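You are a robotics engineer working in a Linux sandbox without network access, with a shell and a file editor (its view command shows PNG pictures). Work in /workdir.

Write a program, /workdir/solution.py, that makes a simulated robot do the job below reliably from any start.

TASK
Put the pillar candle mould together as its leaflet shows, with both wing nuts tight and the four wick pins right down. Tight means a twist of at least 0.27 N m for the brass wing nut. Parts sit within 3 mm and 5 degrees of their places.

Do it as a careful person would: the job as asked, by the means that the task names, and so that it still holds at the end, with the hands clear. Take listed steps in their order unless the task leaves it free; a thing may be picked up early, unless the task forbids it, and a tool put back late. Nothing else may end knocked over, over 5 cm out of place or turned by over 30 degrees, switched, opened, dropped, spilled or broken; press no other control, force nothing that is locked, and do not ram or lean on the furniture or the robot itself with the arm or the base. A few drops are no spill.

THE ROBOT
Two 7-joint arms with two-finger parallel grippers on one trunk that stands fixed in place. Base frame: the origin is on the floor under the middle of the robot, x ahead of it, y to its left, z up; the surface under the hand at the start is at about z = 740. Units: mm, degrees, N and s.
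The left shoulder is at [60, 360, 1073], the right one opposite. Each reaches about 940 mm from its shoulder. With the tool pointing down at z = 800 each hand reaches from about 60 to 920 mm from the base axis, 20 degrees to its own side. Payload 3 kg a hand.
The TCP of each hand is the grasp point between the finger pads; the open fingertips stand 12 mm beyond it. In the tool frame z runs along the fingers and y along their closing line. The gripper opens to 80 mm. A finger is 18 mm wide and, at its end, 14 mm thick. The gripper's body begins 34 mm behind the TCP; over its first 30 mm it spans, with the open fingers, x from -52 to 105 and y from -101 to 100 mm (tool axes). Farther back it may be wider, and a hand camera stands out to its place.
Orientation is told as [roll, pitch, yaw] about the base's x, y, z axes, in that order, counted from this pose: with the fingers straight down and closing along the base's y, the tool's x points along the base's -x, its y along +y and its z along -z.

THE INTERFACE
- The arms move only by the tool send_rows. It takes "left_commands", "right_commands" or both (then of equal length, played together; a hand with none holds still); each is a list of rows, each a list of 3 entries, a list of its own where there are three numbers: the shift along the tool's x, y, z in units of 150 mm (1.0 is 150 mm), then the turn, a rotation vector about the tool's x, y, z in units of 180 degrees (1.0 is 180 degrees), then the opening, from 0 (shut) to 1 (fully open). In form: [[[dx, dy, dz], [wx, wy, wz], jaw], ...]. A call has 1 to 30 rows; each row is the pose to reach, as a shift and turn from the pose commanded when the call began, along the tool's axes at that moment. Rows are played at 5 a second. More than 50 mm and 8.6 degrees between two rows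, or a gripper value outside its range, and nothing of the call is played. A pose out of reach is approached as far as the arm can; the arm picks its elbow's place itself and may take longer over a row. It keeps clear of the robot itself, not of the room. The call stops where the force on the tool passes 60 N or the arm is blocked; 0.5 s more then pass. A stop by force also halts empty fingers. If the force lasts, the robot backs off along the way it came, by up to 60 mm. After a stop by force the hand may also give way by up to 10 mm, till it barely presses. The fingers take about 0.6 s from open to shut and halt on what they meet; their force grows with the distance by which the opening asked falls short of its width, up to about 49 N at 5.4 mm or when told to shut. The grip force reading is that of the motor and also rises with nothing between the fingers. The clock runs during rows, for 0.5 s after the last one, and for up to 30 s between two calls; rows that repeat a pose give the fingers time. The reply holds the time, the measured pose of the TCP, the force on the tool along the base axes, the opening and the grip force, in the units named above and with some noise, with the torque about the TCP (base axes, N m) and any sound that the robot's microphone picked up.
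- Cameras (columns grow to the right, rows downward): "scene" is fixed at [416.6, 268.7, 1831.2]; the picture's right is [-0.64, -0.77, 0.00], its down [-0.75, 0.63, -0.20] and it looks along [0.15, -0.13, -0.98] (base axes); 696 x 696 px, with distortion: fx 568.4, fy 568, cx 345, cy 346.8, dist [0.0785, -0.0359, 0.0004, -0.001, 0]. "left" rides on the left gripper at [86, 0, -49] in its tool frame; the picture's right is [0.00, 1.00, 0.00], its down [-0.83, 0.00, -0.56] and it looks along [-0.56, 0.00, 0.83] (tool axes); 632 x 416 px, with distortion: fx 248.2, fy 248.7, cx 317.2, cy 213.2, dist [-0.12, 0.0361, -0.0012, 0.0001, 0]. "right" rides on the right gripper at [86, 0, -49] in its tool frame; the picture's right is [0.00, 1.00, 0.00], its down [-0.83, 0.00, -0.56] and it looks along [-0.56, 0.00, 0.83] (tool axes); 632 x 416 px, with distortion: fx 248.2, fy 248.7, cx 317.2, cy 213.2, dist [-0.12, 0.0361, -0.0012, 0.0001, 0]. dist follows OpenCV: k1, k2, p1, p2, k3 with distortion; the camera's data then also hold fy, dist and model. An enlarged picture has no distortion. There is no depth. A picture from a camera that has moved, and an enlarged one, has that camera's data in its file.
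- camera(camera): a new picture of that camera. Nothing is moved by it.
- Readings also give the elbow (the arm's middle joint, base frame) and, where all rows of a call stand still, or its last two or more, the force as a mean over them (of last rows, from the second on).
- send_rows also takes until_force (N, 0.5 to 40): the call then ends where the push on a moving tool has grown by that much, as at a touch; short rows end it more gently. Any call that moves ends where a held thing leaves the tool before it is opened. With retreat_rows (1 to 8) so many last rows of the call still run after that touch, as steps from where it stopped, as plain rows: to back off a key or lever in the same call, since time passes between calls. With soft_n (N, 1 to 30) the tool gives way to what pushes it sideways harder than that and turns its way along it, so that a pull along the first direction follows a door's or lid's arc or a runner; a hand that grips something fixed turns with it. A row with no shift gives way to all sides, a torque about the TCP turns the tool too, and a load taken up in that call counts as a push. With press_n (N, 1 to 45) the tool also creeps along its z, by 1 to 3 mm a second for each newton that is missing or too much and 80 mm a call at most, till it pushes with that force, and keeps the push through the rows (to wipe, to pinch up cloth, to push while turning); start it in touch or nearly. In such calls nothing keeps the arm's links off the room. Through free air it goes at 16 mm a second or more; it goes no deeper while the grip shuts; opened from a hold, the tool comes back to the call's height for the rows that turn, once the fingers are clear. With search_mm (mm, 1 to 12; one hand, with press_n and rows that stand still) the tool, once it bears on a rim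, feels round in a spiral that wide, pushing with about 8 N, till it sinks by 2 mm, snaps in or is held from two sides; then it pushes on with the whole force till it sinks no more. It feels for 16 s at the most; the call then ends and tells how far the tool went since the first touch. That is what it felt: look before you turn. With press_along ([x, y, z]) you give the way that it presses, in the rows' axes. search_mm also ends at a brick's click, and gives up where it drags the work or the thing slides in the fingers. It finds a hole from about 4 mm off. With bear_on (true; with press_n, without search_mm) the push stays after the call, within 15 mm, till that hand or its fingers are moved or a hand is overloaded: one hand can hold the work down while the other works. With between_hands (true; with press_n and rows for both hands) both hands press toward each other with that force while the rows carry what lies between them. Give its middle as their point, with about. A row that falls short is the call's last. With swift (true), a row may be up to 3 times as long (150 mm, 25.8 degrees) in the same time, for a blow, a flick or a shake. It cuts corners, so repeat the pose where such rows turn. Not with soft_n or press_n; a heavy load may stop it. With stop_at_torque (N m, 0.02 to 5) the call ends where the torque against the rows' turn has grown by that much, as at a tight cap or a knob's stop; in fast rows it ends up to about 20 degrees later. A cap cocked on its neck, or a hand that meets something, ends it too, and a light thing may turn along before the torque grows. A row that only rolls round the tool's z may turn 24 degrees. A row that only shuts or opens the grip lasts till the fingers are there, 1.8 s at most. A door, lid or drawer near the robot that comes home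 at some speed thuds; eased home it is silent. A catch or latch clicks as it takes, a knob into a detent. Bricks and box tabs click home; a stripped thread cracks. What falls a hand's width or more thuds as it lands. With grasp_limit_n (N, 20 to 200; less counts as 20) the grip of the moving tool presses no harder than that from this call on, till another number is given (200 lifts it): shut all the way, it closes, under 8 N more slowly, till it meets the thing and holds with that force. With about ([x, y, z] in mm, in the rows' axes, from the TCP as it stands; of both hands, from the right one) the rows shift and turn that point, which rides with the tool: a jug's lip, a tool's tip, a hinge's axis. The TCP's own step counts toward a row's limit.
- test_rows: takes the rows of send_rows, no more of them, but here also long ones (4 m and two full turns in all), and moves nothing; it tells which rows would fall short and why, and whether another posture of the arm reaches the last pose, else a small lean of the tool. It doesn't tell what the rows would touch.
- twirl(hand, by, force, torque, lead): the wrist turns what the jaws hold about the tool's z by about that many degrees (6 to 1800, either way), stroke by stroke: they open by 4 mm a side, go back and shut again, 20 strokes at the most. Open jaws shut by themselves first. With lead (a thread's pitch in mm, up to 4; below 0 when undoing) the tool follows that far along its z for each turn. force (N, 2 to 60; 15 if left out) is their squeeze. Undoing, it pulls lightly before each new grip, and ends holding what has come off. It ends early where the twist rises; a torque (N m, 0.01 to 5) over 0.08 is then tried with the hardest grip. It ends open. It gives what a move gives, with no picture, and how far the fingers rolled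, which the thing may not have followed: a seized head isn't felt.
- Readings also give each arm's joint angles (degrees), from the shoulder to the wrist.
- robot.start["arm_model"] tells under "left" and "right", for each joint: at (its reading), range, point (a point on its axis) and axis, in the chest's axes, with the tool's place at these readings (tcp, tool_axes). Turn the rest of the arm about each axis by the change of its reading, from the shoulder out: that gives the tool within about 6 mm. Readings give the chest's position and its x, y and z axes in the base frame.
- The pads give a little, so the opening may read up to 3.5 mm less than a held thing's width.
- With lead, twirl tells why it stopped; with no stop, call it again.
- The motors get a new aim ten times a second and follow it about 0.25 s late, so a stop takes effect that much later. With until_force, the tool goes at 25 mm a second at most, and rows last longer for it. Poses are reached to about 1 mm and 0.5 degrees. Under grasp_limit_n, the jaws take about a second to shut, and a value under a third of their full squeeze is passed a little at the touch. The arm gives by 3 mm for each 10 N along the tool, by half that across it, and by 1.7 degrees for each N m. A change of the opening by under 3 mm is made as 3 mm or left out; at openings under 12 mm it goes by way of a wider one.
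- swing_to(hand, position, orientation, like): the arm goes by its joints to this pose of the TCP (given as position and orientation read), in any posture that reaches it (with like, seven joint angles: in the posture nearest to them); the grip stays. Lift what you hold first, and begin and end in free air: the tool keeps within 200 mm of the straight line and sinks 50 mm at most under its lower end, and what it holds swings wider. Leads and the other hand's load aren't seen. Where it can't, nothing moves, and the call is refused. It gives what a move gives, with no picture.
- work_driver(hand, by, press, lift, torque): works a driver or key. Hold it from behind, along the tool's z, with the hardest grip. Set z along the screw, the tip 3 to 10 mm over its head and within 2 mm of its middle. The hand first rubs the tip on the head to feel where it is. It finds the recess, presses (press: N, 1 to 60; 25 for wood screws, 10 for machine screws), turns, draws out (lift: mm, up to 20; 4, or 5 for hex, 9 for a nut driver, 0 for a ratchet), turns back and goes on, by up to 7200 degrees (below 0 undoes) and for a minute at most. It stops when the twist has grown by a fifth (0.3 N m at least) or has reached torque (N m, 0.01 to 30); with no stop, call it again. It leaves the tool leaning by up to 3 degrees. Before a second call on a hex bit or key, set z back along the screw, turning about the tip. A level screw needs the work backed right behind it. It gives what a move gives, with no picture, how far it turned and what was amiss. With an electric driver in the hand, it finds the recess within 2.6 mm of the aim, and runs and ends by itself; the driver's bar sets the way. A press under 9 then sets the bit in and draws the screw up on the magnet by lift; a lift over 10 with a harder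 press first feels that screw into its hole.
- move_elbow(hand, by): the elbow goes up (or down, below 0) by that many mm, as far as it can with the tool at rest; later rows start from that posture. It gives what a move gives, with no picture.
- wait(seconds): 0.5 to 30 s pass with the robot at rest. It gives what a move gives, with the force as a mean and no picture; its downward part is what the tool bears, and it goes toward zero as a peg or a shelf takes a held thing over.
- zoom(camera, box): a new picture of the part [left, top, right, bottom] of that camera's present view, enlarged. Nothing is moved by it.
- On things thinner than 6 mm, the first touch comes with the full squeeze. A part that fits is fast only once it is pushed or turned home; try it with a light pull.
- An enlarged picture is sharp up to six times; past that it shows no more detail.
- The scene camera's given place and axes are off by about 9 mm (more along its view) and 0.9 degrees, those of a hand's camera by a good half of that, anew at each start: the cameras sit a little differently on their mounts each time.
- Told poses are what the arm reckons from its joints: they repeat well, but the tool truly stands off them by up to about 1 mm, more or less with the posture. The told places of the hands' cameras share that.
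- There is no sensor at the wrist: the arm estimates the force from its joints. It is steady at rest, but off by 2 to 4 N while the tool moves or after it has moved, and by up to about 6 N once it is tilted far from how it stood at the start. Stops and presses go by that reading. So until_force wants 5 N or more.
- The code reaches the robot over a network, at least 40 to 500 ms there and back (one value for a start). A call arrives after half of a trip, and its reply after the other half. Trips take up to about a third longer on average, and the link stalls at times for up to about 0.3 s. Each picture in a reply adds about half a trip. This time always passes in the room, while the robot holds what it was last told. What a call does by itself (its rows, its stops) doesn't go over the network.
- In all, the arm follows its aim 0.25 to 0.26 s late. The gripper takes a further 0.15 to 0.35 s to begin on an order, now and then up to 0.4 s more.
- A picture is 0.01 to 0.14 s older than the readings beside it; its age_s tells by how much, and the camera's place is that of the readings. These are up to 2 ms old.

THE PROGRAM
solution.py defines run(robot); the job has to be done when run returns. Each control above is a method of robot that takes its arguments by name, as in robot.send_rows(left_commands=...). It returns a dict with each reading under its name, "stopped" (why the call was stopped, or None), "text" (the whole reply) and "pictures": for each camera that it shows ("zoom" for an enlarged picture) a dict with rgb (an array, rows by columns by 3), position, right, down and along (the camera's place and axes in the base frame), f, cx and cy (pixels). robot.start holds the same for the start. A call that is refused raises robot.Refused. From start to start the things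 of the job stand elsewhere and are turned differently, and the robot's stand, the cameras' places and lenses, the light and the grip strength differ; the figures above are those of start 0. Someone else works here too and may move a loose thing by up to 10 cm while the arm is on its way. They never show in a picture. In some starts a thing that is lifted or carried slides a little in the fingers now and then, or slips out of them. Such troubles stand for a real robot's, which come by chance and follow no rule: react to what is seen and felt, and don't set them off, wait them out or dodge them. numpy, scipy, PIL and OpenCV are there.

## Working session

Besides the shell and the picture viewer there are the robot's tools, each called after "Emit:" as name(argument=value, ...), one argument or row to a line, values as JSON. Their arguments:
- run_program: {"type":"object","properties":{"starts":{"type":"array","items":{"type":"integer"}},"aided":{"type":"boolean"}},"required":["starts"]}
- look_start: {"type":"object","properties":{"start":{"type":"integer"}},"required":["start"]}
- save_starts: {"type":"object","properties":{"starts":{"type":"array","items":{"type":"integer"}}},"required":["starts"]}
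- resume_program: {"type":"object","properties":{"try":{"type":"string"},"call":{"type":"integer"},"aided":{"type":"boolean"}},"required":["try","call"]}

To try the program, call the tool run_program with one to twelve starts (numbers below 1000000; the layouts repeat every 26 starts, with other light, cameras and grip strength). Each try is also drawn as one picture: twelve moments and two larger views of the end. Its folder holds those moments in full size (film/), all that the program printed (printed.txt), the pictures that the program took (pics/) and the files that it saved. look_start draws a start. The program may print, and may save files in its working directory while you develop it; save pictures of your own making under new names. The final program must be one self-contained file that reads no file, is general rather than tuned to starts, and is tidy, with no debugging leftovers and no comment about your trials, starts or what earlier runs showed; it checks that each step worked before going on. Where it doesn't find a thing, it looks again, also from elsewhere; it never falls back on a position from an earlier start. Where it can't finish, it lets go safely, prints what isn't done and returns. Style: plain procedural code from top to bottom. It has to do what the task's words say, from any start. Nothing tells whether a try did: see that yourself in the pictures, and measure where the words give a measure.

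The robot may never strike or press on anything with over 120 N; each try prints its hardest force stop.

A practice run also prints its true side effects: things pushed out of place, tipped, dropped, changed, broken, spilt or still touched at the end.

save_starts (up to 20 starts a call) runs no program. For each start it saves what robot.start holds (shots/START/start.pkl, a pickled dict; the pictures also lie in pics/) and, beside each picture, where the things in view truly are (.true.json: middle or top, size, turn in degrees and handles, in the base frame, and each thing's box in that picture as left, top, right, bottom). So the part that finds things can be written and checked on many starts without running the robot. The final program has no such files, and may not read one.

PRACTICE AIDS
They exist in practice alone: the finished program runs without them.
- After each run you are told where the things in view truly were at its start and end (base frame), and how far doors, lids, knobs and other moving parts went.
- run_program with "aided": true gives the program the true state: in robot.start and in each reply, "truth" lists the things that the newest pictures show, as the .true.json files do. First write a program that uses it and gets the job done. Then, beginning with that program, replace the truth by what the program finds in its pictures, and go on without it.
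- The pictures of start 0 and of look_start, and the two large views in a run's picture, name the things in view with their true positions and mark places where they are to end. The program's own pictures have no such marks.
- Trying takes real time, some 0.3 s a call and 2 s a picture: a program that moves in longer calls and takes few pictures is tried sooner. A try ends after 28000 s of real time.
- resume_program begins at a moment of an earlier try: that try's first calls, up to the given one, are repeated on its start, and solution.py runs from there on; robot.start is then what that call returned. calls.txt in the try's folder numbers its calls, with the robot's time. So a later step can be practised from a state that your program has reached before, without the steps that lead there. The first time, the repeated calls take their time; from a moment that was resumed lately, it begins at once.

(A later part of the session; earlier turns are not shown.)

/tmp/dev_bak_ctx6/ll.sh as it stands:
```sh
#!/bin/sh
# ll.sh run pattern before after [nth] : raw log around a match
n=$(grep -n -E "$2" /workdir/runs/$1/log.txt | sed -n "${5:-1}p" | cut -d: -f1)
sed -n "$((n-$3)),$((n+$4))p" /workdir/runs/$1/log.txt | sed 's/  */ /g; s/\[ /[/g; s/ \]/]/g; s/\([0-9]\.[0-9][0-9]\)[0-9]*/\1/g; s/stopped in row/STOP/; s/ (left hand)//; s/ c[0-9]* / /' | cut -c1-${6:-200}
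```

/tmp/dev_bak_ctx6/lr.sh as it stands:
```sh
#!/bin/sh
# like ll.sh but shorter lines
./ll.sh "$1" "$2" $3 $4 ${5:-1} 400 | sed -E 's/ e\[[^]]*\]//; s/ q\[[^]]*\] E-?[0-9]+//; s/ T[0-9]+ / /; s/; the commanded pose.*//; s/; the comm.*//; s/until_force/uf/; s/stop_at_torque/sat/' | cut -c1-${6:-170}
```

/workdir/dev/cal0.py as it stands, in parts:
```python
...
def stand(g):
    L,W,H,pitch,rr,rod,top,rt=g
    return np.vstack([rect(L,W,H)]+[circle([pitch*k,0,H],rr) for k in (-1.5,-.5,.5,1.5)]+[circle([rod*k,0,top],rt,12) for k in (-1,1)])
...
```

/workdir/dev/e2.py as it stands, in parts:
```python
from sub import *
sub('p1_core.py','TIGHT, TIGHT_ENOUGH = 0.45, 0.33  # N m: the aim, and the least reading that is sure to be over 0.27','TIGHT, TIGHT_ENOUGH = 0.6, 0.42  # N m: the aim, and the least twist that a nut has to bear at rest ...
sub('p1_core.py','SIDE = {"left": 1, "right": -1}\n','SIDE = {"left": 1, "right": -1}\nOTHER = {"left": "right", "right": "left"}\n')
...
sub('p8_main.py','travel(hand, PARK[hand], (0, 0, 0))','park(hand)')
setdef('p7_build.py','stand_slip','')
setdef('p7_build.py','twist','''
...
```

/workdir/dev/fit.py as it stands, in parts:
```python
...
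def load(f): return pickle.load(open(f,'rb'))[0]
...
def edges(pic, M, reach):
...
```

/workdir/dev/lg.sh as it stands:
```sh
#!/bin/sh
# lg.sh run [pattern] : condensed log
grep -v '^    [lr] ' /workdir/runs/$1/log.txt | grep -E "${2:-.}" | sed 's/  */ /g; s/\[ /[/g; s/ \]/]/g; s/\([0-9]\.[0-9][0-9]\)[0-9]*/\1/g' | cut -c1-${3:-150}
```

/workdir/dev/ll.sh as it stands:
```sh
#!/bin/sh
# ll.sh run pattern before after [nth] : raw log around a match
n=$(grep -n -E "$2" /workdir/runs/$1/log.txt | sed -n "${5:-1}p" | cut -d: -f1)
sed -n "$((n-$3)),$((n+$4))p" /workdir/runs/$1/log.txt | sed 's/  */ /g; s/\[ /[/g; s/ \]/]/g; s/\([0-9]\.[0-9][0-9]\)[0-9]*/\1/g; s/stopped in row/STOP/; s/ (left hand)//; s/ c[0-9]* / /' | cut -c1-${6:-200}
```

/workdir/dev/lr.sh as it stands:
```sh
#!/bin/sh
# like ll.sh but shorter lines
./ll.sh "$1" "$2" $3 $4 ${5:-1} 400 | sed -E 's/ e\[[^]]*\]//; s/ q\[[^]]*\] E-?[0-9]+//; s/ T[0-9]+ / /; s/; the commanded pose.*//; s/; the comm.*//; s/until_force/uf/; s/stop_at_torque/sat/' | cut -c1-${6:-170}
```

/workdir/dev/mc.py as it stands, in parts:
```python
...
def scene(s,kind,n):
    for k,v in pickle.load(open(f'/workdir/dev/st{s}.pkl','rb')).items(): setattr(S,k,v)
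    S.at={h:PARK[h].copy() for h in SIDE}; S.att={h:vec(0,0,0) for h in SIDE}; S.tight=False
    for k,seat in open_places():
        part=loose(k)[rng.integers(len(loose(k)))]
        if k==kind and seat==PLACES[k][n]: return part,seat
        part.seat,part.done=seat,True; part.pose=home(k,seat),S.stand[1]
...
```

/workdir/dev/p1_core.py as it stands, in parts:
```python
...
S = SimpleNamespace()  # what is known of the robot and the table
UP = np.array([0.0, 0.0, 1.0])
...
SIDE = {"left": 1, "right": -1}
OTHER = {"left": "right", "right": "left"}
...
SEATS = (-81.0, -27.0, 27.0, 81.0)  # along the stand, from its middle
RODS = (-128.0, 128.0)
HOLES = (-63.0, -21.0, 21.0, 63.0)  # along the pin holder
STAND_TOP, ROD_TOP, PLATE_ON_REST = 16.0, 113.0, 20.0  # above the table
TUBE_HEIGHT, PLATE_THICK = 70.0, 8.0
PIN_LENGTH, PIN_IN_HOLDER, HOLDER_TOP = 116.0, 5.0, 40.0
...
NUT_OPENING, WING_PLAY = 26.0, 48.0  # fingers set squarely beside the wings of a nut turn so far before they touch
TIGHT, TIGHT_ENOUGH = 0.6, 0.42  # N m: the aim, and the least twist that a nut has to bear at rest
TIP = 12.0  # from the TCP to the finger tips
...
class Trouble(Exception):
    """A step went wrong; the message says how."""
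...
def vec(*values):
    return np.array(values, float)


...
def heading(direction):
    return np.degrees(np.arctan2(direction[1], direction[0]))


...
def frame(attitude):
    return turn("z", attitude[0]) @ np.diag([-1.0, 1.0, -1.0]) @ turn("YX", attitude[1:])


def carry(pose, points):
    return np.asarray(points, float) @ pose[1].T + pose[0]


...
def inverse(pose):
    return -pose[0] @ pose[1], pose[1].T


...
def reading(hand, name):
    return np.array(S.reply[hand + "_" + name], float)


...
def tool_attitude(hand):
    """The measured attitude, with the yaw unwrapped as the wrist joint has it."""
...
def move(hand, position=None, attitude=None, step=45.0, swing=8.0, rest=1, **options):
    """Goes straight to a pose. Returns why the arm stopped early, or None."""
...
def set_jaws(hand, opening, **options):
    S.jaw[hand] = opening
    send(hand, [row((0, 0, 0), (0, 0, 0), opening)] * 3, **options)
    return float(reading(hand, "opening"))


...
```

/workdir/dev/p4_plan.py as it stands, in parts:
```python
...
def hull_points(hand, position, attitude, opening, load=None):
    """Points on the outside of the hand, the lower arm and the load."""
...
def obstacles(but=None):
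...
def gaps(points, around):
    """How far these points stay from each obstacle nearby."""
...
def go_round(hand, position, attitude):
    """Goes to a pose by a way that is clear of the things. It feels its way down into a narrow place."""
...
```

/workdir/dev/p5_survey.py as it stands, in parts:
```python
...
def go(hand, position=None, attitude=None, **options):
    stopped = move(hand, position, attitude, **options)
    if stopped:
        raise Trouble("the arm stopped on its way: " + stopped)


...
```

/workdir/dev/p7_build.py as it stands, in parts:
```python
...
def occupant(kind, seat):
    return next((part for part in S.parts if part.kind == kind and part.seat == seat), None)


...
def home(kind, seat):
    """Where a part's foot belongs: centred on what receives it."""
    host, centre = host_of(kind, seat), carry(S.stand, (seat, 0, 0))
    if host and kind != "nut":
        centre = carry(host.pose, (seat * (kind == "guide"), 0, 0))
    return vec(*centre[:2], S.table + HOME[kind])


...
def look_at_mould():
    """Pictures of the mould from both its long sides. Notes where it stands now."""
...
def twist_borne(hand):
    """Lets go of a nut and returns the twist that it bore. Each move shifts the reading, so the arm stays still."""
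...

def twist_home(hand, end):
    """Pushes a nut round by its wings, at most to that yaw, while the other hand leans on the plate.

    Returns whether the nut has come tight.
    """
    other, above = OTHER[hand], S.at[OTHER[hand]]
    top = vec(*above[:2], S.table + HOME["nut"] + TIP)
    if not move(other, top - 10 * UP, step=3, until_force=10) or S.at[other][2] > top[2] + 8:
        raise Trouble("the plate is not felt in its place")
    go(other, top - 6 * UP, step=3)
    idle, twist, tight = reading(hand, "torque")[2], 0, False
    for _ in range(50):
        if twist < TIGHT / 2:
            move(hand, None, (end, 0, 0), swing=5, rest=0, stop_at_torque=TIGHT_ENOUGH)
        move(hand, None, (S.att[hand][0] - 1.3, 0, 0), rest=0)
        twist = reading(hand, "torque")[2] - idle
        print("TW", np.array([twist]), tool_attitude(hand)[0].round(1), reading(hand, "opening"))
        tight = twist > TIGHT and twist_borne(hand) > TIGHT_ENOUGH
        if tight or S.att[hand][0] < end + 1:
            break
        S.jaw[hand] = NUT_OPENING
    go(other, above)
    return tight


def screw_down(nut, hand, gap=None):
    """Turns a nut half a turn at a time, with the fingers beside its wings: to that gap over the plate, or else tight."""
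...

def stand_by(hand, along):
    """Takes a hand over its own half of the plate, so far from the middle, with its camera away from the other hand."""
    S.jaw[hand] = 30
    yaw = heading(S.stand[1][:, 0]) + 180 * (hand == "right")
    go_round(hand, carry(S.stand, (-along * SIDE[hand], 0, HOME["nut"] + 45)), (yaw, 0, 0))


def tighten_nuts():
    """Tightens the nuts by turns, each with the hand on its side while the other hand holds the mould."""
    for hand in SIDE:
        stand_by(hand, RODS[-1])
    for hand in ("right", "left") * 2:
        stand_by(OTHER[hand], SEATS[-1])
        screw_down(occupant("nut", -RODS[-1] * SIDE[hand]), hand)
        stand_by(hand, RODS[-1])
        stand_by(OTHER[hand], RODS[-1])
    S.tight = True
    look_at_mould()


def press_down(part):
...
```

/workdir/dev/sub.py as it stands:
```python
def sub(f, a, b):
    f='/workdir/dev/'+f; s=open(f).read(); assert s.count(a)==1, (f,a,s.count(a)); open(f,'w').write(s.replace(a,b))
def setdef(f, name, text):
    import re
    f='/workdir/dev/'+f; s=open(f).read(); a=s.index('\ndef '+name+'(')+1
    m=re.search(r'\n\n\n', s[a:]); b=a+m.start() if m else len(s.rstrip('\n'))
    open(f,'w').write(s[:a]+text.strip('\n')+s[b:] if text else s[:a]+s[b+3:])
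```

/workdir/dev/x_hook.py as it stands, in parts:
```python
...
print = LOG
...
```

```bash
cd /workdir/dev; cat p6_handle.py
```

```text
# ---------------------------------------------------------------- picking up and putting down

def extent(part):
    return carry(part.pose, np.vstack(solids_of(part.kind)))


def middle_of(part):
    """The middle of a part, or of a pin's knob."""
    return carry(part.pose, solids_of("pin")[0]).mean(0) if part.kind == "pin" else extent(part).mean(0)


def in_front(view, piece, part):
    points = extent(part)
    return piece[:, 2].max() > points[:, 2].max() - 8 and length(piece - view.eye[0]).min() < length(points - view.eye[0]).min()


def in_holder(pose):
    return lean(pose) < 6 and (abs(carry(inverse(S.holder), pose[0])) < (90, 27, 20)).all()


def supposed(kind, pose):
    return SimpleNamespace(kind=kind, pose=pose, held=None, seat=None)


def visible_shape(part):
    """A part's shape, less what is sunk in the mould or the holder, and squashed if it is rubber in a grip."""
    shape, scale, floor = SHAPES[part.kind], 1, vec(-np.inf, -np.inf, 0)
    if part.kind == "plug" and part.held is not None:
        scale = (1, (reading(part.hand, "opening") + 1.5) / WIDTH["plug"], 1)
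    if part.kind in ("plug", "guide", "pin") and part.seat is not None:
        floor[2] = S.table + HOME[part.kind] + ENTRY[part.kind] - part.pose[0][2]
    elif part.kind == "pin" and part.held is None and in_holder(part.pose):
        floor[2] = HOLDER_TOP - PIN_IN_HOLDER
        shape = shape_of(shape.solids + [ring(3.6, 0)])
    return shape_of([np.maximum(solid * scale, floor) for solid in shape.solids],
                    [mark * scale for mark in shape.marks], shape.shades)


def sight(part, views, spread, reach, axes=np.eye(3), needed=0.5):
    """Fits a part's pose to some pictures. Returns whether the part is there."""
    pieces = rods(S.stand) + silhouettes(part)
    blockers = [piece for piece in pieces if any(in_front(view, piece, part) for view in views)]
    pose, quality, _ = fit(views, visible_shape(part), part.pose, spread, reach, blockers, axes)
    if quality > needed:
        part.pose = pose
    return quality > needed


def postures(kind):
    """The ways that a part may stand, lie or lean, as rotations."""
    step = 9 if kind == "pin" else 22.5
    slants = np.arange(step, {"pin": 118, "tube": 91}.get(kind, 179), step)
    axes = [(yaw, slant) for slant in slants for yaw in np.arange(0, 360, step / np.sin(np.radians(slant)))]
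    if kind == "plate":
        return turn("ZYZ", [(yaw, 0, 0) for yaw in range(-178, 1, 2)])
    if kind == "nut":
        ways = [(yaw, slant, 0) for slant in (0, 180) for yaw in range(0, 180, 15)]
        ways += [(yaw, 90, roll) for yaw in range(0, 360, 15) for roll in (71, 90, 109)]
        return turn("ZYZ", ways + [(*axis, roll) for axis in axes[::2] for roll in (0, 45, 90, 135)])
    return turn("ZYZ", [(*axis, 0) for axis in [(0, 0)] + axes + [(0, 180)] * (kind in ("plug", "guide"))])


def colouring(part, view):
    """Where a picture shows a part's colour that no other part of its kind accounts for."""
    others = [carry(other.pose, solid) for other in S.parts for solid in solids_of(other.kind)
              if other.kind == part.kind and other is not part and other.sure]
    return colour_match(part.kind, *hues(view, np.log(view.soft + 12))) * ~(view.hidden | cover(view, others, 3))


def patches(kind, views, colours, points):
    """How plainly the two best pictures show a patch of a part's colour and size at each of these points."""
    scores = []
    for view, colour in zip(views, colours):
        radius = PATCH[kind] * view.lens["f"] / np.percentile(length(points - view.eye[0]), 20)
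        patch = cv2.GaussianBlur(colour, (0, 0), 0.6 * radius) - cv2.GaussianBlur(colour, (0, 0), 1.5 * radius)
        u, v = np.int32(project(view, points).round().clip(-1, patch.shape[::-1])).T
        scores.append(np.pad(patch, (0, 1))[v, u])
    return np.sort(scores, axis=0)[-2:].sum(0)


def recognise(part, views, place):
    """The pose of a part near a place that explains the pictures best, as (quality, pose)."""
    kind, blockers, reach = part.kind, rods(S.stand), 6 if part.kind == "pin" else 12
    colours = [colouring(part, view) for view in views]
    points = block(place[0] + np.arange(-90, 91, 3), place[1] + np.arange(-90, 91, 3), S.table + np.arange(5, 150, 3))
    patch = points[(patches(kind, views, colours, points) * (1 - length(points - place) / 400)).argmax()]
    guesses, found = [], []
    for axes in postures(kind):
        trial = supposed(kind, (np.zeros(3), axes))
        for middle in {"plate": [place], "tube": [place, patch]}.get(kind, [patch]):
            x, y, z = middle - middle_of(trial)
            guesses.append((vec(x, y, max(z, S.table - extent(trial)[:, 2].min())), axes))
    guesses.sort(key=lambda pose: -support(views, SHAPES[kind], pose, blockers, reach))
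    for guess in guesses[:10]:
        trial = supposed(kind, guess)
        screens = [piece for piece in silhouettes(part) if any(in_front(view, piece, trial) for view in views)]
        pose, quality, _ = fit(views, visible_shape(trial), guess, (8, 8, 8, 12, 12, 12), reach, blockers + screens)
        solids = [carry(pose, solid) for solid in solids_of(kind)]
        if kind not in ("tube", "plate"):
            inside = [colour[cover(view, solids[:1], 0)] for view, colour in zip(views, colours)]
            quality *= ramp(min(pixels.sum() / max(len(pixels), 1) for pixels in inside), 0.05, 0.25)
        found.append((quality - max(S.table - 1.5 - np.vstack(solids)[:, 2].min(), 0) / 20, pose))
    return max(found, key=lambda entry: entry[0])


def taken(part, place):
    """Whether another part of the same kind is known to be at a place."""
    return any(other.kind == part.kind and other is not part and other.sure
               and length(middle_of(other)[:2] - place[:2]) < 20 for other in S.parts)


def stood_on_table(pose):
    return upright([*pose[0][:2], S.table], heading(pose[1][:, 0]))


def examine(part, place):
    """Looks closely at a place from two sides. Returns whether the part is near it, in whatever posture."""
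    for _ in range(2):
        views = []
        for vantage in vantages("left", place) or vantages("right", place):
            S.jaw[vantage.hand] = 80
            travel(vantage.hand, vantage.position, vantage.attitude)
            views.append(look(vantage.hand, place, {"plate": 160, "pin": 120}.get(part.kind, 85)))
        quality, pose = recognise(part, views, place) if views else (0, part.pose)
        aimed, place = place, middle_of(supposed(part.kind, pose))
        print("EXAMINE", part.kind, quality, place, lean(pose))
        if quality > 0.8 or quality < 0.5 or length(place - aimed) < 25:
            break
    if quality < 0.6 or taken(part, place):
        return False
    part.pose = stood_on_table(pose) if lean(pose) < 5 and pose[0][2] < S.table + 4 and part.kind != "pin" else pose
    return True


def confirm(part):
    """Looks how a part has come to lie where it was put."""
    if not examine(part, vec(*middle_of(part)[:2], S.table + PATCH[part.kind])):
        raise Trouble("the " + part.kind + " did not stay where it was put")
    part.sure = True


def gripped(part, hand):
    """Whether the opening suits the part. Rubber squashes, and a pin may be held by its shaft."""
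    return -{"plug": 17.5, "pin": 12.2}.get(part.kind, 4.5) < reading(hand, "opening") - WIDTH[part.kind] < 3


def check_load(part):
    """Measures how a part lies in the fingers. Returns the picture, or None if the part is not made out."""
    part.pose = chain(tool_pose(part.hand), part.held)
    if not gripped(part, part.hand):
        raise Trouble("the " + part.kind + " has left the fingers")
    view = look(part.hand, extent(part), 12)
    spread = vec(2, 0.4, 2, 0.4, 1 if part.kind == "pin" else 3, 3 if part.kind == "nut" else 0.6)
    for slack, needed in ((1, 0.6), (3, 0.4)):
        if sight(part, [view], spread * slack, 6 * slack, view.tool[1], needed):
            shift, axes = chain(inverse(view.tool), part.pose)
            ray = shift - S.mount[part.hand][0]
            part.held = shift + LOOKS_NEARER.get(part.kind, 0) * ray / length(ray), axes
            return view
    return None


def lowest_tip(attitude):
    """From the TCP to about where the tips of the shut fingers are lowest."""
    corners = block((-9, 9), (-14, 14), (TIP,)) @ frame(attitude).T
    return np.average(corners, 0, np.exp(-corners[:, 2] / 2))


def floor_under(part):
    return S.table if part.kind == "plate" else max(extent(part)[:, 2].min(), S.table)


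def grip_point(part, attitude, lower=0):
    """Where the TCP holds a part: on its axis, but high enough for the finger tips to clear what it lies on."""
    point, upward = carry(part.pose, (0, 0, GRIP_HEIGHT[part.kind] - lower)), frame(attitude)[2]
    if part.kind == "nut" and lean(part.pose) > 45:  # one wing tip may lie on the table
        point -= lowest_tip(attitude) * (1, 1, 0)
    return vec(*point[:2], max(point[2], floor_under(part) + 0.8 + abs(upward) @ (9, 0, TIP)))


def grip_yaw(part):
    return heading(part.pose[1][:, 0]) + 90 if part.kind in KEYED else heading(part.pose[1][:, 2])


def tilt_cost(part, yaw, tilt):
    """How ill a tilt suits a grip. A lying part is best taken so that tilting the tool can stand it up."""
    slant, axes = lean(part.pose), part.pose[1]
    if slant <= 12:
        return abs(tilt) / 10 + 4 * (tilt != 0)
    if slant > 168:
        return min(abs(tilt - 52), abs(tilt + 30))
    if part.kind == "nut" and abs(tilt) > 25 and abs(axes[2, 0]) > 0.14:  # the pads' corners would miss the lower wing
        return np.inf
    towards = np.cos(np.radians(yaw - heading(axes[:, 2])))
    least_lean = slant - towards * tilt - (55 if towards < 0 else 45 if part.kind in ("tube", "pin") else 30)
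    if least_lean > FALLS_UPRIGHT[part.kind]:
        return abs(tilt) / 10 + 25
    return abs(tilt) / 10 + max(least_lean, 0) / 4 + 10 * (part.kind == "nut" and abs(tilt) > 20)


def grips(part, hand):
    """The ways to grip a part."""
    slant, choices, tilts = lean(part.pose), yaws(hand, part.pose[0]), [*range(-50, 51, 10), 52]
    if part.kind in KEYED or 12 < slant < 168:
        choices, tilts = grip_yaw(part) + np.arange(-360, 361, 180), range(-50, 56, 5)
    for yaw in choices:
        for tilt in tilts:
            position, cost = grip_point(part, (yaw, tilt, 0)), tilt_cost(part, yaw, tilt) + 60 * (hand == "right")
            if cost < np.inf:
                yield hand, position, (yaw, tilt, 0), cost
            if slant <= 12 and abs(tilt) >= 20 and part.kind in ("plug", "tube", "guide"):  # the very tips reach farther
                yield hand, position + 7 * np.sign(tilt) * turn("z", yaw)[:, 0], (yaw, tilt, 0), cost + 15
            for lower in (35, 60, 85, 105) if part.kind == "pin" and slant > 45 else ():
                yield hand, grip_point(part, (yaw, tilt, 0), lower), (yaw, tilt, 0), abs(tilt) / 10 + 40 + 60 * (hand == "right")


def best_grip(part):
    return cheapest([grip for hand in SIDE for grip in grips(part, hand)], WIDTH[part.kind] + 13, part)


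def hover(way):
    """The place above a pose from where a part is looked at, as high as the arm reaches."""
    heights = [height for height in (70, 55, 40) if stretch(way.hand, way.position + height * UP, way.attitude) < FULL_STRETCH]
    return way.position + max(heights, default=30) * UP


def approach(part, way):
    """Goes above a pose at a part and looks where exactly the part is."""
    travel(way.hand, hover(way), way.attitude)
    spread = (5, 5, 0.2, 1.5, 1.5, 3) if part.kind == "pin" or lean(part.pose) > 12 else (5, 5, 0.2, 0.1, 0.1, 3)
    part.sure = sight(part, [look(way.hand, extent(part), 25)], spread, 12)
    if not part.sure:
        raise Trouble("the " + part.kind + " is not where it was")


def touches(part):
    """The ways to set the tips of the shut fingers on the top of a part."""
    top = vec(*middle_of(part)[:2], min(extent(part)[:, 2].max(), S.table + (17 if part.kind == "plug" else 99)))
    for hand in SIDE:
        outward = turn("z", bearing(hand, top))[:, 0]
        for attitude in block(yaws(hand, top, 8), (0, 15, -15, 30, -30), (0, 20, -20, 30, -30, 36, -36)):
            position = top - lowest_tip(attitude)
            for short in (0, 8):
                yield hand, position - short * outward, attitude, length(attitude[1:]) / 10 + short + 10 * (hand == "right")


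def pushes(part, shift):
    """The ways to set the shut fingers down about 10 mm behind a part, to push it in this direction."""
    ahead, middle = shift / length(shift), middle_of(part)
    behind = middle + (((extent(part) - middle) @ ahead).min() - 22) * ahead
    for hand in SIDE:
        for attitude in block(heading(shift) + np.arange(-360, 361, 90), (0, 15, -15, 25, -25, 45), (0, 15, -15)):
            position = vec(*behind[:2], floor_under(part) + 2.5) - lowest_tip(attitude)
            yield hand, position, attitude, abs(attitude[1]) / 10 + abs(attitude[2]) / 3 + 10 * (hand == "right")


def helpful_shifts(part):
    """The clear ways along the table to places where a part can be gripped, the best first."""
    pose, around, found = part.pose, obstacles(part), []
    for distance in (40, 80, 130, 200):
        for shift in ring(distance, 0)[::3] @ S.stand[1].T if len(found) < 8 else ():
            part.pose = pose[0] + shift, pose[1]
            on_table = carry(inverse(S.bench), part.pose[0])[1] < S.bench_width - 30 and part.pose[0][0] > 420
            grip = on_table and gaps(swept(extent(part) + 2 * UP, -0.8 * shift), around).min() > 1 and best_grip(part)
            found += [(grip.cost + distance / 10, shift)] if grip else []
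    part.pose = pose
    return [shift for _, shift in sorted(found, key=lambda entry: entry[0])]


def draw_in(part):
    """Slides a part that cannot be gripped where it lies to a place where it can: from behind, or else by its top."""
    shifts = helpful_shifts(part)
    for pushing, shift in [(pushing, shift) for pushing in (True, False) for shift in shifts]:
        stroke = shift * (1 + 10 * pushing / length(shift))
        way = cheapest(pushes(part, shift) if pushing else touches(part), 0, part, stroke)
        if way and (not pushing or cheapest([(way.hand, way.position, way.attitude, 0)], 0)):
            break
    else:
        raise Trouble("there is no room to grip the " + part.kind)
    hand, offset, S.jaw[way.hand] = way.hand, way.position - part.pose[0], 60
    approach(part, way)
    position = part.pose[0] + offset
    if not cheapest([(hand, position, way.attitude, 0)], 0, part):
        return
    set_jaws(hand, 0)
    go(hand, vec(*position[:2], S.at[hand][2]))
    part.sure = False
    move(hand, position - (0 if pushing else 15) * UP, step=3, until_force=7)
    if S.at[hand][2] > position[2] + 4:
        raise Trouble("the fingers do not get down to the " + part.kind)
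    if not pushing:
        go(hand, S.at[hand] - 1.5 * UP)
    part.pose = part.pose[0] + shift, part.pose[1]
    go(hand, vec(*position[:2], S.at[hand][2]) + stroke, step=5, until_force=25)
    go(hand, S.at[hand] + 50 * UP)
    confirm(part)


def pick(part, grip):
    """Grips a part. Returns False if the grip does not suit the part as it is seen from close by."""
    hand, attitude = grip.hand, grip.attitude
    offset = grip.position - grip_point(part, attitude)
    S.jaw[hand] = WIDTH[part.kind] + 13
    approach(part, grip)
    position = grip_point(part, attitude) + offset
    if part.kind in KEYED or 15 < lean(part.pose) < 165:
        attitude[0] += wrap(grip_yaw(part) - attitude[0], 180)
    if not cheapest([(hand, position, attitude, 0)], S.jaw[hand], part):
        return False
    go(hand, vec(*position[:2], position[2] + 25 if grip.gap > 8 else S.at[hand][2]), attitude)
    part.sure = False
    if move(hand, position, step=8, until_force=10) and length(S.at[hand] - position) > 2.5:
        raise Trouble("the fingers do not get down to the " + part.kind)
    set_jaws(hand, 0, grasp_limit_n=20 if part.kind == "nut" and lean(part.pose) > 45 else 200)
    if not gripped(part, hand):
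        raise Trouble("the grip on the " + part.kind + " failed")
    shift, axes = chain(inverse(tool_pose(hand)), part.pose)
    shift[1] = -GRIP_HEIGHT[part.kind] * axes[1, 2]
    part.hand, part.held = hand, (shift, axes if part.kind in KEYED else axes @ turn("z", heading(axes[1]) - 90))
    return True


def carrying(part, place, yaw):
    """The tool's position and attitude that stand a held part upright at a place."""
    x, y, z = part.held[1][:, 2]
    attitude = vec(yaw, heading((np.hypot(y, z), x)), heading((-z, -y)))
    return place - frame(attitude) @ part.held[0], attitude


def let_go(part):
    hand = part.hand
    part.pose = chain(tool_pose(hand), part.held)
    set_jaws(hand, WIDTH[part.kind] + 11)
    part.held = None
    go(hand, S.at[hand] + 60 * UP, step=20)


def free_spots(near):
    """Places on the table with much room round them, that the left hand reaches from straight above."""
    around = obstacles()
    tall = np.vstack([around[around[:, 7] > S.table + 30], slab(S.stand, (148, 37), ROD_TOP)])
    spots = block(np.arange(460, 740, 20), np.arange(-100, 520, 20), (S.table,))
    room = np.array([min(gaps(spot[None], around).min() + 45, gaps(spot[None], tall).min(), 115) for spot in spots])
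    worth = room - length(spots - near) / 40 - (length((spots - SHOULDER["left"])[:, :2]) - 720).clip(0)
    for _ in range(6):
        best = spots[worth.argmax()]
        yield best, (115 - worth.max()) / 10
        worth[length(spots - best) < 70] = -np.inf


def load_points(part, position, attitude):
    return carry(chain((position, frame(attitude)), part.held), np.vstack(solids_of(part.kind)))


def resting(part, spot, attitude):
    """Where the tool has to be for its load to touch the table at a spot."""
    points = load_points(part, np.zeros(3), attitude)
    return spot - (*points[:, :2].mean(0), points[:, 2].min())


def regrip_cost(kind, spot, top):
    """How awkward it is to stand up a part that lies at a spot with its top to that heading."""
    yaw, tilt = (top, 50) if kind in ("tube", "pin") else (top + 180, -15)
    ways = [[("left", spot + 17 * UP, (wrap(yaw + off + 60) - 60, tilt, 0), 0)] for off in (-15, 15)]
    return sum(getattr(cheapest(way, WIDTH[kind] + 13), "cost", 50) for way in ways)


def landings(part):
    """The ways to put a held part down: upright, else on its side, else as it was taken."""
    x, _, z = part.held[1][:, 2]
    erect, hand, around = heading((-z, x)), part.hand, obstacles()
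    for spot, crowding in free_spots(part.pose[0]):
        again = {}
        for tilt in {S.att[hand][1].round(), *range(-55, 66, 5), erect if abs(erect) < 55 else 0}:
            slant = abs(wrap(tilt - erect))
            if slant < FALLS_UPRIGHT[part.kind]:
                cost = slant
            elif 78 < slant < 101 or abs(slant - lean(part.pose)) < 3:
                cost = 100 + abs(slant - 87) + 3 * max(slant - 92, 0)
            else:
                continue
            drop = max(S.table + 1.5 - resting(part, spot, (0, tilt, 0))[2] - (HAND @ frame((0, tilt, 0))[2]).min(), 0)
            for yaw in yaws(hand, spot, 15) if drop < (9 if lean(part.pose) > 135 else 1) else ():
                attitude, extra = (yaw, tilt, 0), crowding + drop
                position = resting(part, spot, attitude) + drop * UP
                if cost >= 100:  # it has to be taken up again as it will lie
                    top = round(heading(frame(attitude) @ part.held[1][:, 2]) / 15) * 15
                    if top not in again:
                        again[top] = regrip_cost(part.kind, spot, top)
                    extra += again[top]
                if gaps(load_points(part, position, attitude), around).min() > 10:
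                    yield hand, position, attitude, cost + extra


def set_down(part):
    """Puts a held part down on a free spot, as nearly upright as the hand can."""
    landing = cheapest(landings(part), WIDTH[part.kind] + 11)
    if not landing:
        raise Trouble("there is no room to put the " + part.kind + " down")
    hand, attitude = part.hand, landing.attitude
    spot = landing.position - resting(part, np.zeros(3), attitude)
    travel(hand, landing.position + 12 * UP, attitude)
    beyond = 0.7 if check_load(part) else 8
    move(hand, resting(part, spot, attitude) - beyond * UP, step=3, until_force=8)
    let_go(part)
    if lean(part.pose) < 6:
        part.pose, part.sure = stood_on_table(part.pose), True
    else:
        confirm(part)
```

```bash
cd /workdir/dev; cat > /tmp/e.py <<'EOF'
from sub import *
setdef('p7_build.py','twist_home','''def twist_home(hand, end):
    """Pushes a nut round by its wings, at most to that yaw. Returns whether it has come tight."""
    place, idle, twist, tight = S.at[hand], reading(hand, "torque")[2], 0, False
    for _ in range(50):
        S.jaw[hand] = NUT_CAGE
        if twist < TIGHT / 2:
            move(hand, place, (end, 0, 0), swing=5, rest=0, stop_at_torque=TIGHT_ENOUGH, grasp_limit_n=35)
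        move(hand, place, (S.att[hand][0] - 1.3, 0, 0), rest=0)
        twist = reading(hand, "torque")[2] - idle
        print("TW", np.array([twist]), tool_attitude(hand)[0].round(1), reading(hand, "opening"))
        tight = twist > TIGHT and twist_borne(hand) > TIGHT_ENOUGH
        if tight or S.att[hand][0] < end + 1:
            break
    S.jaw[hand] = NUT_OPENING + 8 * tight
    return tight
''')
setdef('p7_build.py','stand_by','''def stand_by(hand):
    """Takes a hand over the nut on its side, with the fingers across the plate and the camera away from the other hand."""
    S.jaw[hand] = PLATE_WIDTH + 16
    yaw = heading(S.stand[1][:, 0]) + 180 * (hand == "right")
    go_round(hand, home("nut", OWN_ROD[hand]) + 45 * UP, (yaw, 0, 0))


def hold_mould(hand):
    """Grips the end of the plate by its edges."""
    go(hand, home("nut", OWN_ROD[hand]) + 2 * UP, step=5, until_force=10)
    if abs(set_jaws(hand, 0, grasp_limit_n=35) - PLATE_WIDTH) > 4:
        raise Trouble("the grip on the plate failed")
''')
setdef('p7_build.py','tighten_nuts','''def tighten_nuts():
    """Tightens the nuts by turns, each with the hand on its side while the other hand holds the mould."""
    for hand in SIDE:
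        stand_by(hand)
    for hand in ("right", "left") * 2:
        hold_mould(OTHER[hand])
        screw_down(occupant("nut", OWN_ROD[hand]), hand)
        set_jaws(OTHER[hand], PLATE_WIDTH + 16)
        stand_by(OTHER[hand])
        stand_by(hand)
    S.tight = True
    look_at_mould()
''')
sub('p1_core.py','TIGHT, TIGHT_ENOUGH =','NUT_CAGE = 20.0  # at this opening a nut cannot slip out sideways\nTIGHT, TIGHT_ENOUGH =')
sub('p1_core.py','TUBE_HEIGHT, PLATE_THICK = 70.0, 8.0','TUBE_HEIGHT, PLATE_WIDTH, PLATE_THICK = 70.0, 52.0, 8.0')
sub('p1_core.py','RODS = (-128.0, 128.0)\n','RODS = (-128.0, 128.0)\nOWN_ROD = {"left": RODS[0], "right": RODS[1]}\n')
EOF
cp /tmp/e.py e_tmp.py; python3 e_tmp.py; grep -n "def go(" -A8 p*.py; grep -n "S.stand\b.*=\|S.stand," p5_survey.py | head;  ./lg.sh 048_start15 "^(draw_in|Setback|pick|set_down|===|EXAMINE)" 120 | grep -v "=== \(tube\|nut\)\|pick \(tube\|nut\)" | head -50
```

```text
p5_survey.py:10:def go(hand, position=None, attitude=None, **options):
p5_survey.py-11-    stopped = move(hand, position, attitude, **options)
p5_survey.py-12-    if stopped:
p5_survey.py-13-        raise Trouble("the arm stopped on its way: " + stopped)
p5_survey.py-14-
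p5_survey.py-15-
p5_survey.py-16-def look_round(shift=(0, 0, 0)):
p5_survey.py-17-    """Pictures of the whole work place from high above."""
p5_survey.py-18-    views = []
32:    fits = [fit([view], SHAPES["stand"], S.stand, spread, reach, rods(S.stand) + silhouettes()) for view in views]
39:    S.stand = solve_mount("left", matches, S.stand, vec(30, 30, 30, 5))
44:    S.stand = solve_mount("left", matches, S.stand, vec(30, 30, 30, 5))
46:    go("left", carry(S.stand, (RODS[0], 0, 175)), (0, 0, 0))
47:    go("left", carry(S.stand, (RODS[0], 0, ROD_TOP + TIP + 20)))
52:    S.stand = solve_mount("left", matches, (vec(*S.stand[0][:2], S.table), S.stand[1]), vec(5, 5, 0.01, 2))
59:    S.stand = solve_mount("left", matches, S.stand, vec(5, 5, 0.01, 2))
66:    target, views = carry(S.stand, (SEATS[-1], 0, 40)), []
73:        solve_mount("right", matches, S.stand, np.full(4, 0.01))
127:            score, S.stand = find_bar(views, "stand", STAND_TOP)
EXAMINE nut 0.77 [551.64 28.93 757.68] 90.71
EXAMINE nut 0.85 [558.81 120.11 756.81] 90.68
=== plug -81.0 t112.8 T168
pick plug@[400.59 307.72 749.5] namespace(hand='left', position=array([4
=== plug -27.0 t136.2 T200
pick plug@[606.93 344.9 749.5] namespace(hand='left', position=array([6
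=== plug 27.0 t161.5 T239
pick plug@[706.35 349.26 749.5] namespace(hand='left', position=array([7
=== plug 81.0 t189.6 T279
draw_in plug@[940.49 419.04 749.5]
EXAMINE plug 0.44 [919.75 426.15 792.66] 57.31
Setback: the plug did not stay where it was put
EXAMINE plug 0.35 [913.28 442.16 795.98] 140.92
EXAMINE plug 0.90 [932.07 422.15 764.71] 1.24
=== plug 81.0 t305.8 T407
draw_in plug@[931.82 422.32 749.5]
EXAMINE plug 0.94 [810.09 464.84 763.09] 1.73
pick plug@[809.87 465.19 749.5] namespace(hand='left', position=array([8
set_down nut@[545.56 30.67 757.6]
EXAMINE nut 0.85 [471.29 -63.99 756.35] 0.97
set_down nut@[551.87 122.3 756.82]
Setback: the arm stopped on its way: stopped in row 17 (left hand): the held thing left the tool; the commanded pose is 
EXAMINE nut 0.80 [436.14 346.32 757.52] 89.37
set_down nut@[434.34 353.4 757.35]
EXAMINE nut 0.87 [460.44 480.28 757.18] 90.72
set_down nut@[466.04 482.3 757.11]
EXAMINE nut 0.82 [461.01 479.84 756.06] 1.01
=== plate 0.0 t678.1 T850
pick plate@[793. 173. 761.5] namespace(hand='left', position=array([7
=== guide -81.0 t1203.4 T3211
pick guide@[489.07 38.96 749.5] namespace(hand='left', position=array([4
=== guide -27.0 t1223.1 T3239
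pick guide@[418.9 204.23 749.5] namespace(hand='left', position=array([4
Setback: the fingers do not get down to the guide
EXAMINE guide 0.89 [360.69 230.69 756.29] 0.38
=== guide -27.0 t1279.4 T3286
pick guide@[588.76 -157.66 749.5] namespace(hand='left', position=array([
=== guide 27.0 t1306.6 T3323
pick guide@[360.72 230.73 749.5] namespace(hand='left', position=array([3
=== guide 81.0 t1325.6 T3350
draw_in guide@[887.31 -137.86 749.5]
EXAMINE guide 0.9 [890.45 -150.52 758.94] 0.07
draw_in guide@[890.44 -150.52 749.5]
pick guide@[889.68 -150.09 749.45] namespace(hand='right', position=array([
draw_in guide@[890.17 -149.95 749.38]
EXAMINE guide 0.88 [891.29 -170.16 758.74] 0.38
pick guide@[891.32 -170.12 749.5] namespace(hand='right', position=array([
Setback: the fingers do not get down to the guide
EXAMINE guide 0.89 [891.6 -169.78 760.06] 0.98
=== guide 81.0 t1545.3 T3525
```

```bash
cd /workdir/dev; sed -i 's/| cut -c1-${6:-170}/| sed "s| g[0-9.]* | |; s|{.left joints.*||; s|{.right joints.*||" | cut -c1-${6:-170}/' lr.sh; ./lr.sh 048_start15 "fingers do not get down to the guide" 6 0 1; echo; ./lr.sh 048_start15 "draw_in guide" 0 22 1;  echo; ./lr.sh 048_start15 "fingers do not get down to the guide" 8 0 2;  echo; ./lr.sh 048_start15 "fingers do not get down to the guide" 5 0 4
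```

```text
pick guide@[418.9 204.23 749.5] namespace(hand='left', position=array([4
 l 7r p[418.1 204.9 925.8] a[51.5 -0.3 0.3] F[0.6 -0.7 -3.] Tz-0.01 o49.0 t1225.5 
 l 3r p[419.5 204.3 838.9] a[51.5 0.1 0.1] F[0.2 -0.5 -2.] Tz-0.01 o49.0 t1226.6 
 fit guide v135 q0.94 n165 d[-0.34 1.11 -0.13] r[-0. 0.01 -1.81]
 l 3r p[418.9 205.1 793.2] a[51.5 0.2 0.] F[0.9 1. -0.7] Tz0.01 o49.0 t1227.9 
 l 5r p[419.8 204.4 774.9] a[51.5 0.2 0.1] F[0.1 0.5 -0.7] Tz-0.15 o51.8 t1229.7 {'uf': 10} STOP 5: the force on the tool changed by as much as w 
Setback: the fingers do not get down to the guide

draw_in guide@[887.31 -137.86 749.5]
 l 2r p[639.8 119.2 949.1] a[-79.7 9.9 0.] F[-0.9 0. 0.5] Tz-0.25 o48.2 t1332.0 
 l 13r p[379.1 519.5 1099.9] a[0.2 -0.3 0.] F[1.7 -0.7 -1.3] Tz-0.14 o48.2 t1335.2 
 r 2r p[378.8 -520. 1097.9] a[-0.2 -0.1 0.] F[-1.7 -1.4 -1.7] Tz-0.22 o59.6 t1336.2 
 r 21r p[747.3 -203.4 968.2] a[155. -0.2 0.1] F[-1.9 -1.9 -2.] Tz-0.33 o59.6 t1340.9 
 r 4r p[802.7 -156.7 949.7] a[177.7 0. -0.2] F[-2.5 -1.3 -0.7] Tz-0.33 o59.6 t1342.4 
 r 6r p[802.1 -156. 950.] a[178. 15. 30.1] F[-1.2 -2.2 -0.4] Tz-0.22 o59.6 t1344.1 
 r 3r p[882.6 -133.7 950.2] a[178. 15. 30.] F[-2.3 -2.1 -1.1] Tz-0.56 o59.6 t1345.5 
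 r 4r p[882.7 -134.3 853.5] a[178. 15. 30.] F[-2.9 -0.6 -0.8] Tz-0.26 o59.6 t1346.9 
 fit guide v151 q0.95 n186 d[1.38 0.57 -0.1] r[-0. 0.02 0.29]
 r 3r p[882.8 -134.2 853.6] a[178. 15. 30.] F[-2.7 -0.3 -0.8] Tz-0.26 o0.0 t1349.4 
 r 2r p[884.1 -133.1 853.5] a[178. 14.9 30.] F[-2.9 -2.2 0.2] Tz-0.17 o0.0 t1350.3 
 r 21r p[883.7 -133.2 794.3] a[178. 15. 30.] F[-0.7 -1.2 -1.2] Tz-0.08 o0.0 t1355.1 {'uf': 7} 
 r 10r p[885.3 -133.4 780.8] a[178. 15. 29.9] F[-2.3 0. 1.3] Tz-0.28 o0.0 t1357.2 {'uf': 7} STOP 8 (right hand): the force on the tool changed by as much as 
 r 2r p[884.3 -133.5 780.2] a[177.9 15.1 30.] F[-1.7 -0.8 2.4] Tz-0.19 o0.0 t1358.2 
 r 17r p[879.5 -212.8 778.7] a[178. 14.9 30.] F[-2.2 -0.4 0.] Tz-0.35 o0.0 t1362.1 {'uf': 25} 
 r 3r p[880. -212.7 828.6] a[178. 15. 30.] F[-2.3 -1.7 -1.4] Tz-0.28 o0.0 t1363.3 
examine guide@[885.39 -217.22 749.4] [885.39 -217.22 766.5]
 r 4r p[879.6 -212.8 883.4] a[177.9 15.1 30.] F[-1.7 -1. -1.2] Tz-0.27 o80.1 t1364.7 
 r 3r p[817.9 -225. 883.5] a[177.8 15.1 30.] F[-2.1 0.8 -1.8] Tz-0.36 o80.1 t1365.9 
 r 5r p[816.7 -221.1 882.9] a[174.9 15.1 0.2] F[-0.9 -1.5 -1.8] Tz-0.17 o80.1 t1367.6 
 r 2r p[853.7 -213.9 883.1] a[175. 14.7 -0.1] F[-3.1 -1.5 -1.] Tz-0.17 o80.1 t1368.5 
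 r 2r p[854.1 -213.6 863.1] a[175. 14.7 -0.2] F[-2.5 -2.3 -1.2] Tz-0.01 o80.1 t1369.5 

 r 2r p[811.1 -189.6 1001.2] a[-3.4 0.1 0.] F[-2.2 -1.7 -0.9] Tz-0.07 o50.1 t1463.4 
 r 21r p[810.8 -189.1 961.] a[151.4 15.5 -0.2] F[-2.6 0.2 -1.] Tz-0.15 o50.1 t1468.2 
 r 7r p[811.2 -189.2 949.2] a[198.1 19.9 0.] F[-1.2 -1.5 -1.3] Tz0.02 o50.1 t1470.2 
 r 3r p[884.8 -171.9 949.5] a[198. 20.1 -0.1] F[-2.8 -2.1 -0.3] Tz-0.35 o50.1 t1471.5 
 r 4r p[884.8 -172.1 839.1] a[198. 20.1 -0.1] F[-1.9 -1.6 0.6] Tz-0.2 o50.1 t1472.8 
 fit guide v159 q0.91 n171 d[-0.57 -0.24 -0.01] r[-0. 0.02 0.31]
 r 2r p[884.1 -173.2 839.5] a[198. 20.1 -0.1] F[-2. -2.2 -0.8] Tz-0.3 o50.1 t1473.9 
 r 10r p[884.9 -172.7 799.2] a[197.7 19.9 0.4] F[-3.6 -0.4 0.1] Tz-0.22 o50.1 t1476.7 {'uf': 10} STOP 7 (right hand): the force on the tool changed by as much as 
Setback: the fingers do not get down to the guide

 r 3r p[885.1 -172.5 949.9] a[197.7 20.1 0.] F[-2.1 -0.1 -0.2] Tz-0.25 o50.1 t1641.5 
 r 4r p[884.2 -172.3 838.7] a[197.7 20.1 0.] F[-2.3 -1.3 -0.3] Tz0.04 o50.1 t1642.8 
 fit guide v179 q0.92 n173 d[-1.18 -0.13 -0.04] r[-0. 0.02 0.19]
 r 2r p[884.5 -172.2 839.1] a[197.7 20.1 0.] F[-2.2 -1. -0.2] Tz0.03 o50.1 t1643.9 
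 r 10r p[884.3 -172.3 799.3] a[197.6 19.9 0.3] F[-0.8 -0.9 -0.6] Tz-0.11 o50.1 t1646.7 {'uf': 10} STOP 7 (right hand): the force on the tool changed by as much as 
Setback: the fingers do not get down to the guide
```

```bash
cd /workdir/dev; ls ../runs/048_start15/film | head -20; grep -n "STOP\|stopped" ../runs/048_start15/log.txt | tail -3 | cut -c1-330; python3 - <<'EOF'
from PIL import Image
import glob
f=sorted(glob.glob('/workdir/runs/048_start15/film/*'))
print(Image.open(f[-1]).size)
ims=[Image.open(x).convert('RGB').resize((600,450)) for x in (f[0],f[9],f[10],f[11])]
m=Image.new('RGB',(1200,900))
for i,im in enumerate(ims): m.paste(im,(i%2*600,i//2*450))
m.save('/workdir/dev/m.png')
EOF
```

```text
00_0s.png
01_50s.png
02_119s.png
03_188s.png
04_290s.png
05_447s.png
06_734s.png
07_904s.png
08_1110s.png
09_1369s.png
10_1686s.png
11_1989s.png
1359:    r 10r e[ 0.23  0.47 30.52] p[ 884.5 -172.1  799.4] a[198.  20.   0.] F[-1.1 -0.2 -1.8] Tz-0.16 o50.1 g0.1 q[ -11   83   54   48  -65   49 -166] E-71 t1892.5 T3800 c155 {'until_force': 10} stopped in row 7 (right hand): the force on the tool changed by as much as  {"right joints allow a turn about the tool's z of": [290.
1419:    r 10r e[ 0.08  0.25 30.22] p[ 883.9 -172.3  799.2] a[198.   19.8   0.3] F[-2.2  1.  -0.8] Tz-0.23 o50.1 g0.1 q[   0   73   25   51  -29   40 -175] E-42 t1987.6 T3875 c162 {'until_force': 10} stopped in row 7 (right hand): the force on the tool changed by as much as  {"right joints allow a turn about the tool's z of": [3
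1424:AFTER stopped: dev cutoff
(640, 400)
```

View /workdir/dev/m.png

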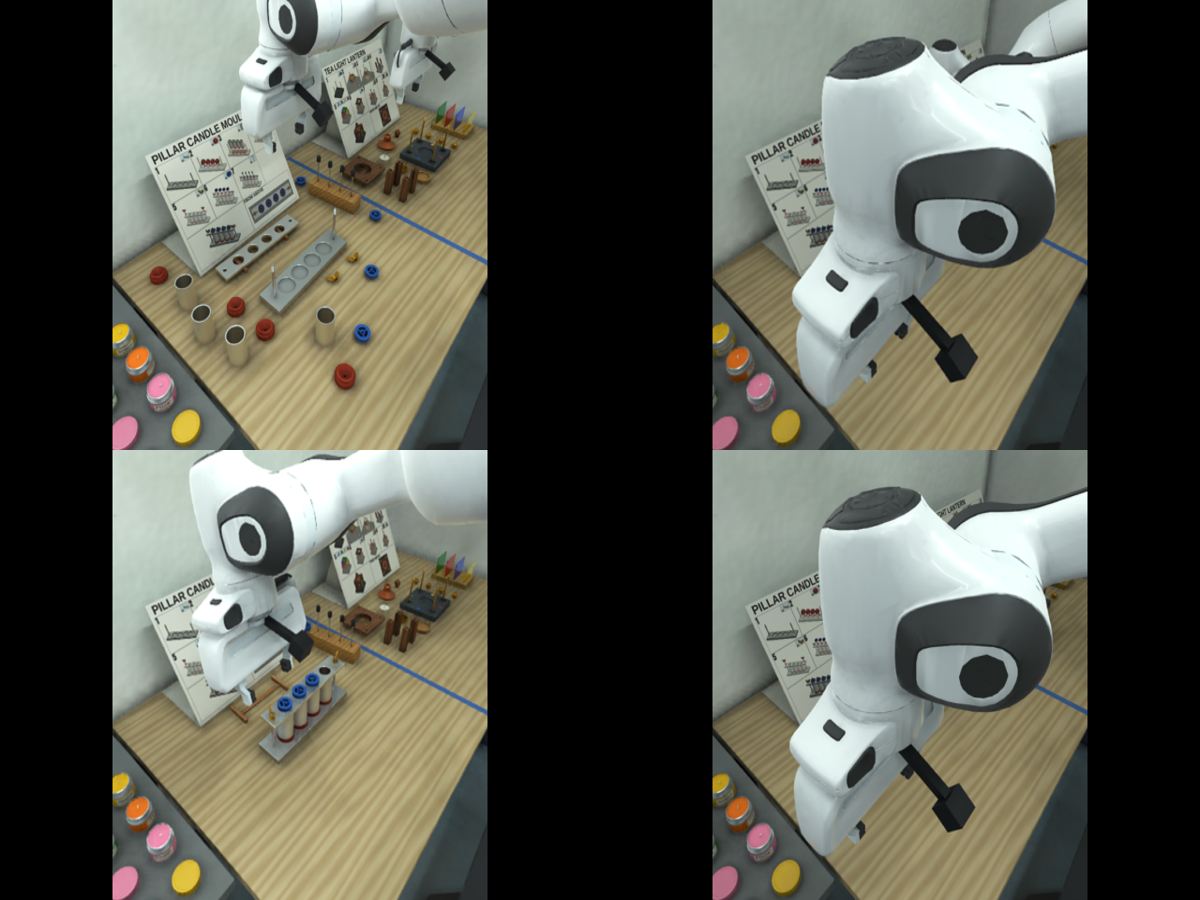

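```bash
cd /workdir/dev; cat off.py | head -40; cat > t.py <<'EOF'
exec(open('/workdir/dev/off.py').read())
st=pickle.load(open('/workdir/runs/048_start15/end.state','rb'))
for k,v in st.items(): setattr(S,k,v)
pos,att=vec(884.5,-172.1,799.4),vec(198,20,0)
for p in S.parts:
    if p.kind=='pin':
        top=carry(p.pose,(0,0,116)); print(top.round(1), carry(inverse((pos,frame(att))),top).round(1), carry(inverse((pos-30*UP,frame(att))),top).round(1))
print(S.holder[0], heading(S.holder[1][:,0]))
for dz in (0,-10,-20,-30): print(dz, gaps(hull_points('right',pos+dz*UP,att,50),obstacles()).min())
import json
t=json.load(open(glob.glob('/workdir/shots/15/pics/*scene.true.json')[0]))
print([ (x['name'],x.get('middle',x.get('top'))) for x in (t if isinstance(t,list) else t['things']) if 'pin' in x['name']])
EOF
python3 t.py
```

```text
import pickle, glob, json, numpy as np, cv2
from types import SimpleNamespace
np.set_printoptions(suppress=True, linewidth=200, precision=2)
for f in sorted(glob.glob('/workdir/dev/p[0-9]_*.py')): exec(open(f).read())
def loadv(f):
    v = SimpleNamespace(**pickle.load(open(f,'rb')))
    v.soft = cv2.GaussianBlur(np.float32(v.rgb), (0, 0), 0.8)
    return v
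def show(ims, cols=2, scale=1.0, out='/workdir/dev/m.png'):
    ims=[np.dstack([m]*3) if m.ndim==2 else m for m in ims]
    ims=[cv2.resize(np.uint8(np.clip(np.nan_to_num(m),0,255)),None,fx=scale,fy=scale,interpolation=cv2.INTER_AREA if scale<1 else cv2.INTER_CUBIC) for m in ims]
    w=max(m.shape[1] for m in ims); h=max(m.shape[0] for m in ims)
    W=np.zeros((h*((len(ims)+cols-1)//cols),w*cols,3),np.uint8)
    for i,m in enumerate(ims): W[i//cols*h:i//cols*h+m.shape[0], i%cols*w:i%cols*w+m.shape[1]]=m
    cv2.imwrite(out,W[...,::-1])
def truth(s):
    T={}
    for t in json.load(open(f'/workdir/shots/{s%26}/pics/000_scene.true.json'))['things']:
        T.setdefault(t['name'].split()[-1],[]).append(t)
    return T

def overlay(view, shape, pose, blockers=(), im=None, col=(255,0,255)):
    if im is None: im=view.rgb.copy()
    pts,n,_=outline(view,shape,pose,blockers)
    if len(pts):
        for u,v in project(view,carry(pose,pts)): cv2.circle(im,(int(u*16),int(v*16)),10,col,-1,cv2.LINE_AA,4)
    return im
def setup(s):
    S.table=740.; S.wood={}; S.mount_error={'left':np.zeros(6)}
    V=[loadv(f'/workdir/runs/008_start{s}/{n}.pkl') for n in ['o0','o1','o2','o3','o4','c0','c1','c2']]
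    learn_wood(V[0]); sc,st=find_bar(V[:5],'stand'); M=[]; Q=[]
    for v in V:
        p,q,m=fit([v],SHAPES['stand'],st,(10,10,10,.7,.7,3),25,rods(st)); Q.append(round(q,2))
        if q>0.5: M+=m
    st=solve_mount('left',M,st,vec(30,30,30,5)); S.table=st[0][2]; S.stand=st
    for v in V: v.eye=nudged(v.told,S.mount_error['left'])
    return V,sc,Q
def oldview(f):
    pic,r=pickle.load(open(f,'rb')); told=camera_pose(pic); m=np.load('/workdir/dev/cal0.npy')[:6]
    o=r['left_orientation']; tool=(np.array(r['left_position']), turn('xyz',o)@frame((0,0,0)))
[ 807.  -132.1  870.5] [-33.3 -62.  -87.8] [ -23.  -62. -116.]
[ 765.7 -141.5  870.5] [ -73.   -65.9 -102.2] [ -62.7  -65.9 -130.4]
[ 721.7 -147.5  870.5] [-114.   -73.7 -117.2] [-103.7  -73.7 -145.3]
[ 681.9 -150.6  870.5] [-150.5  -83.1 -130.4] [-140.3  -83.1 -158.6]
[ 745.  -143.   749.5] -170.0
0 5.947876
-10 3.5386443
-20 3.5386443
-30 3.5386443
[('blue pin guide', None), ('wick pin', None), ('blue pin guide', None), ('wick pin', None), ('blue pin guide', None), ('wick pin', None), ('blue pin guide', None)]
```

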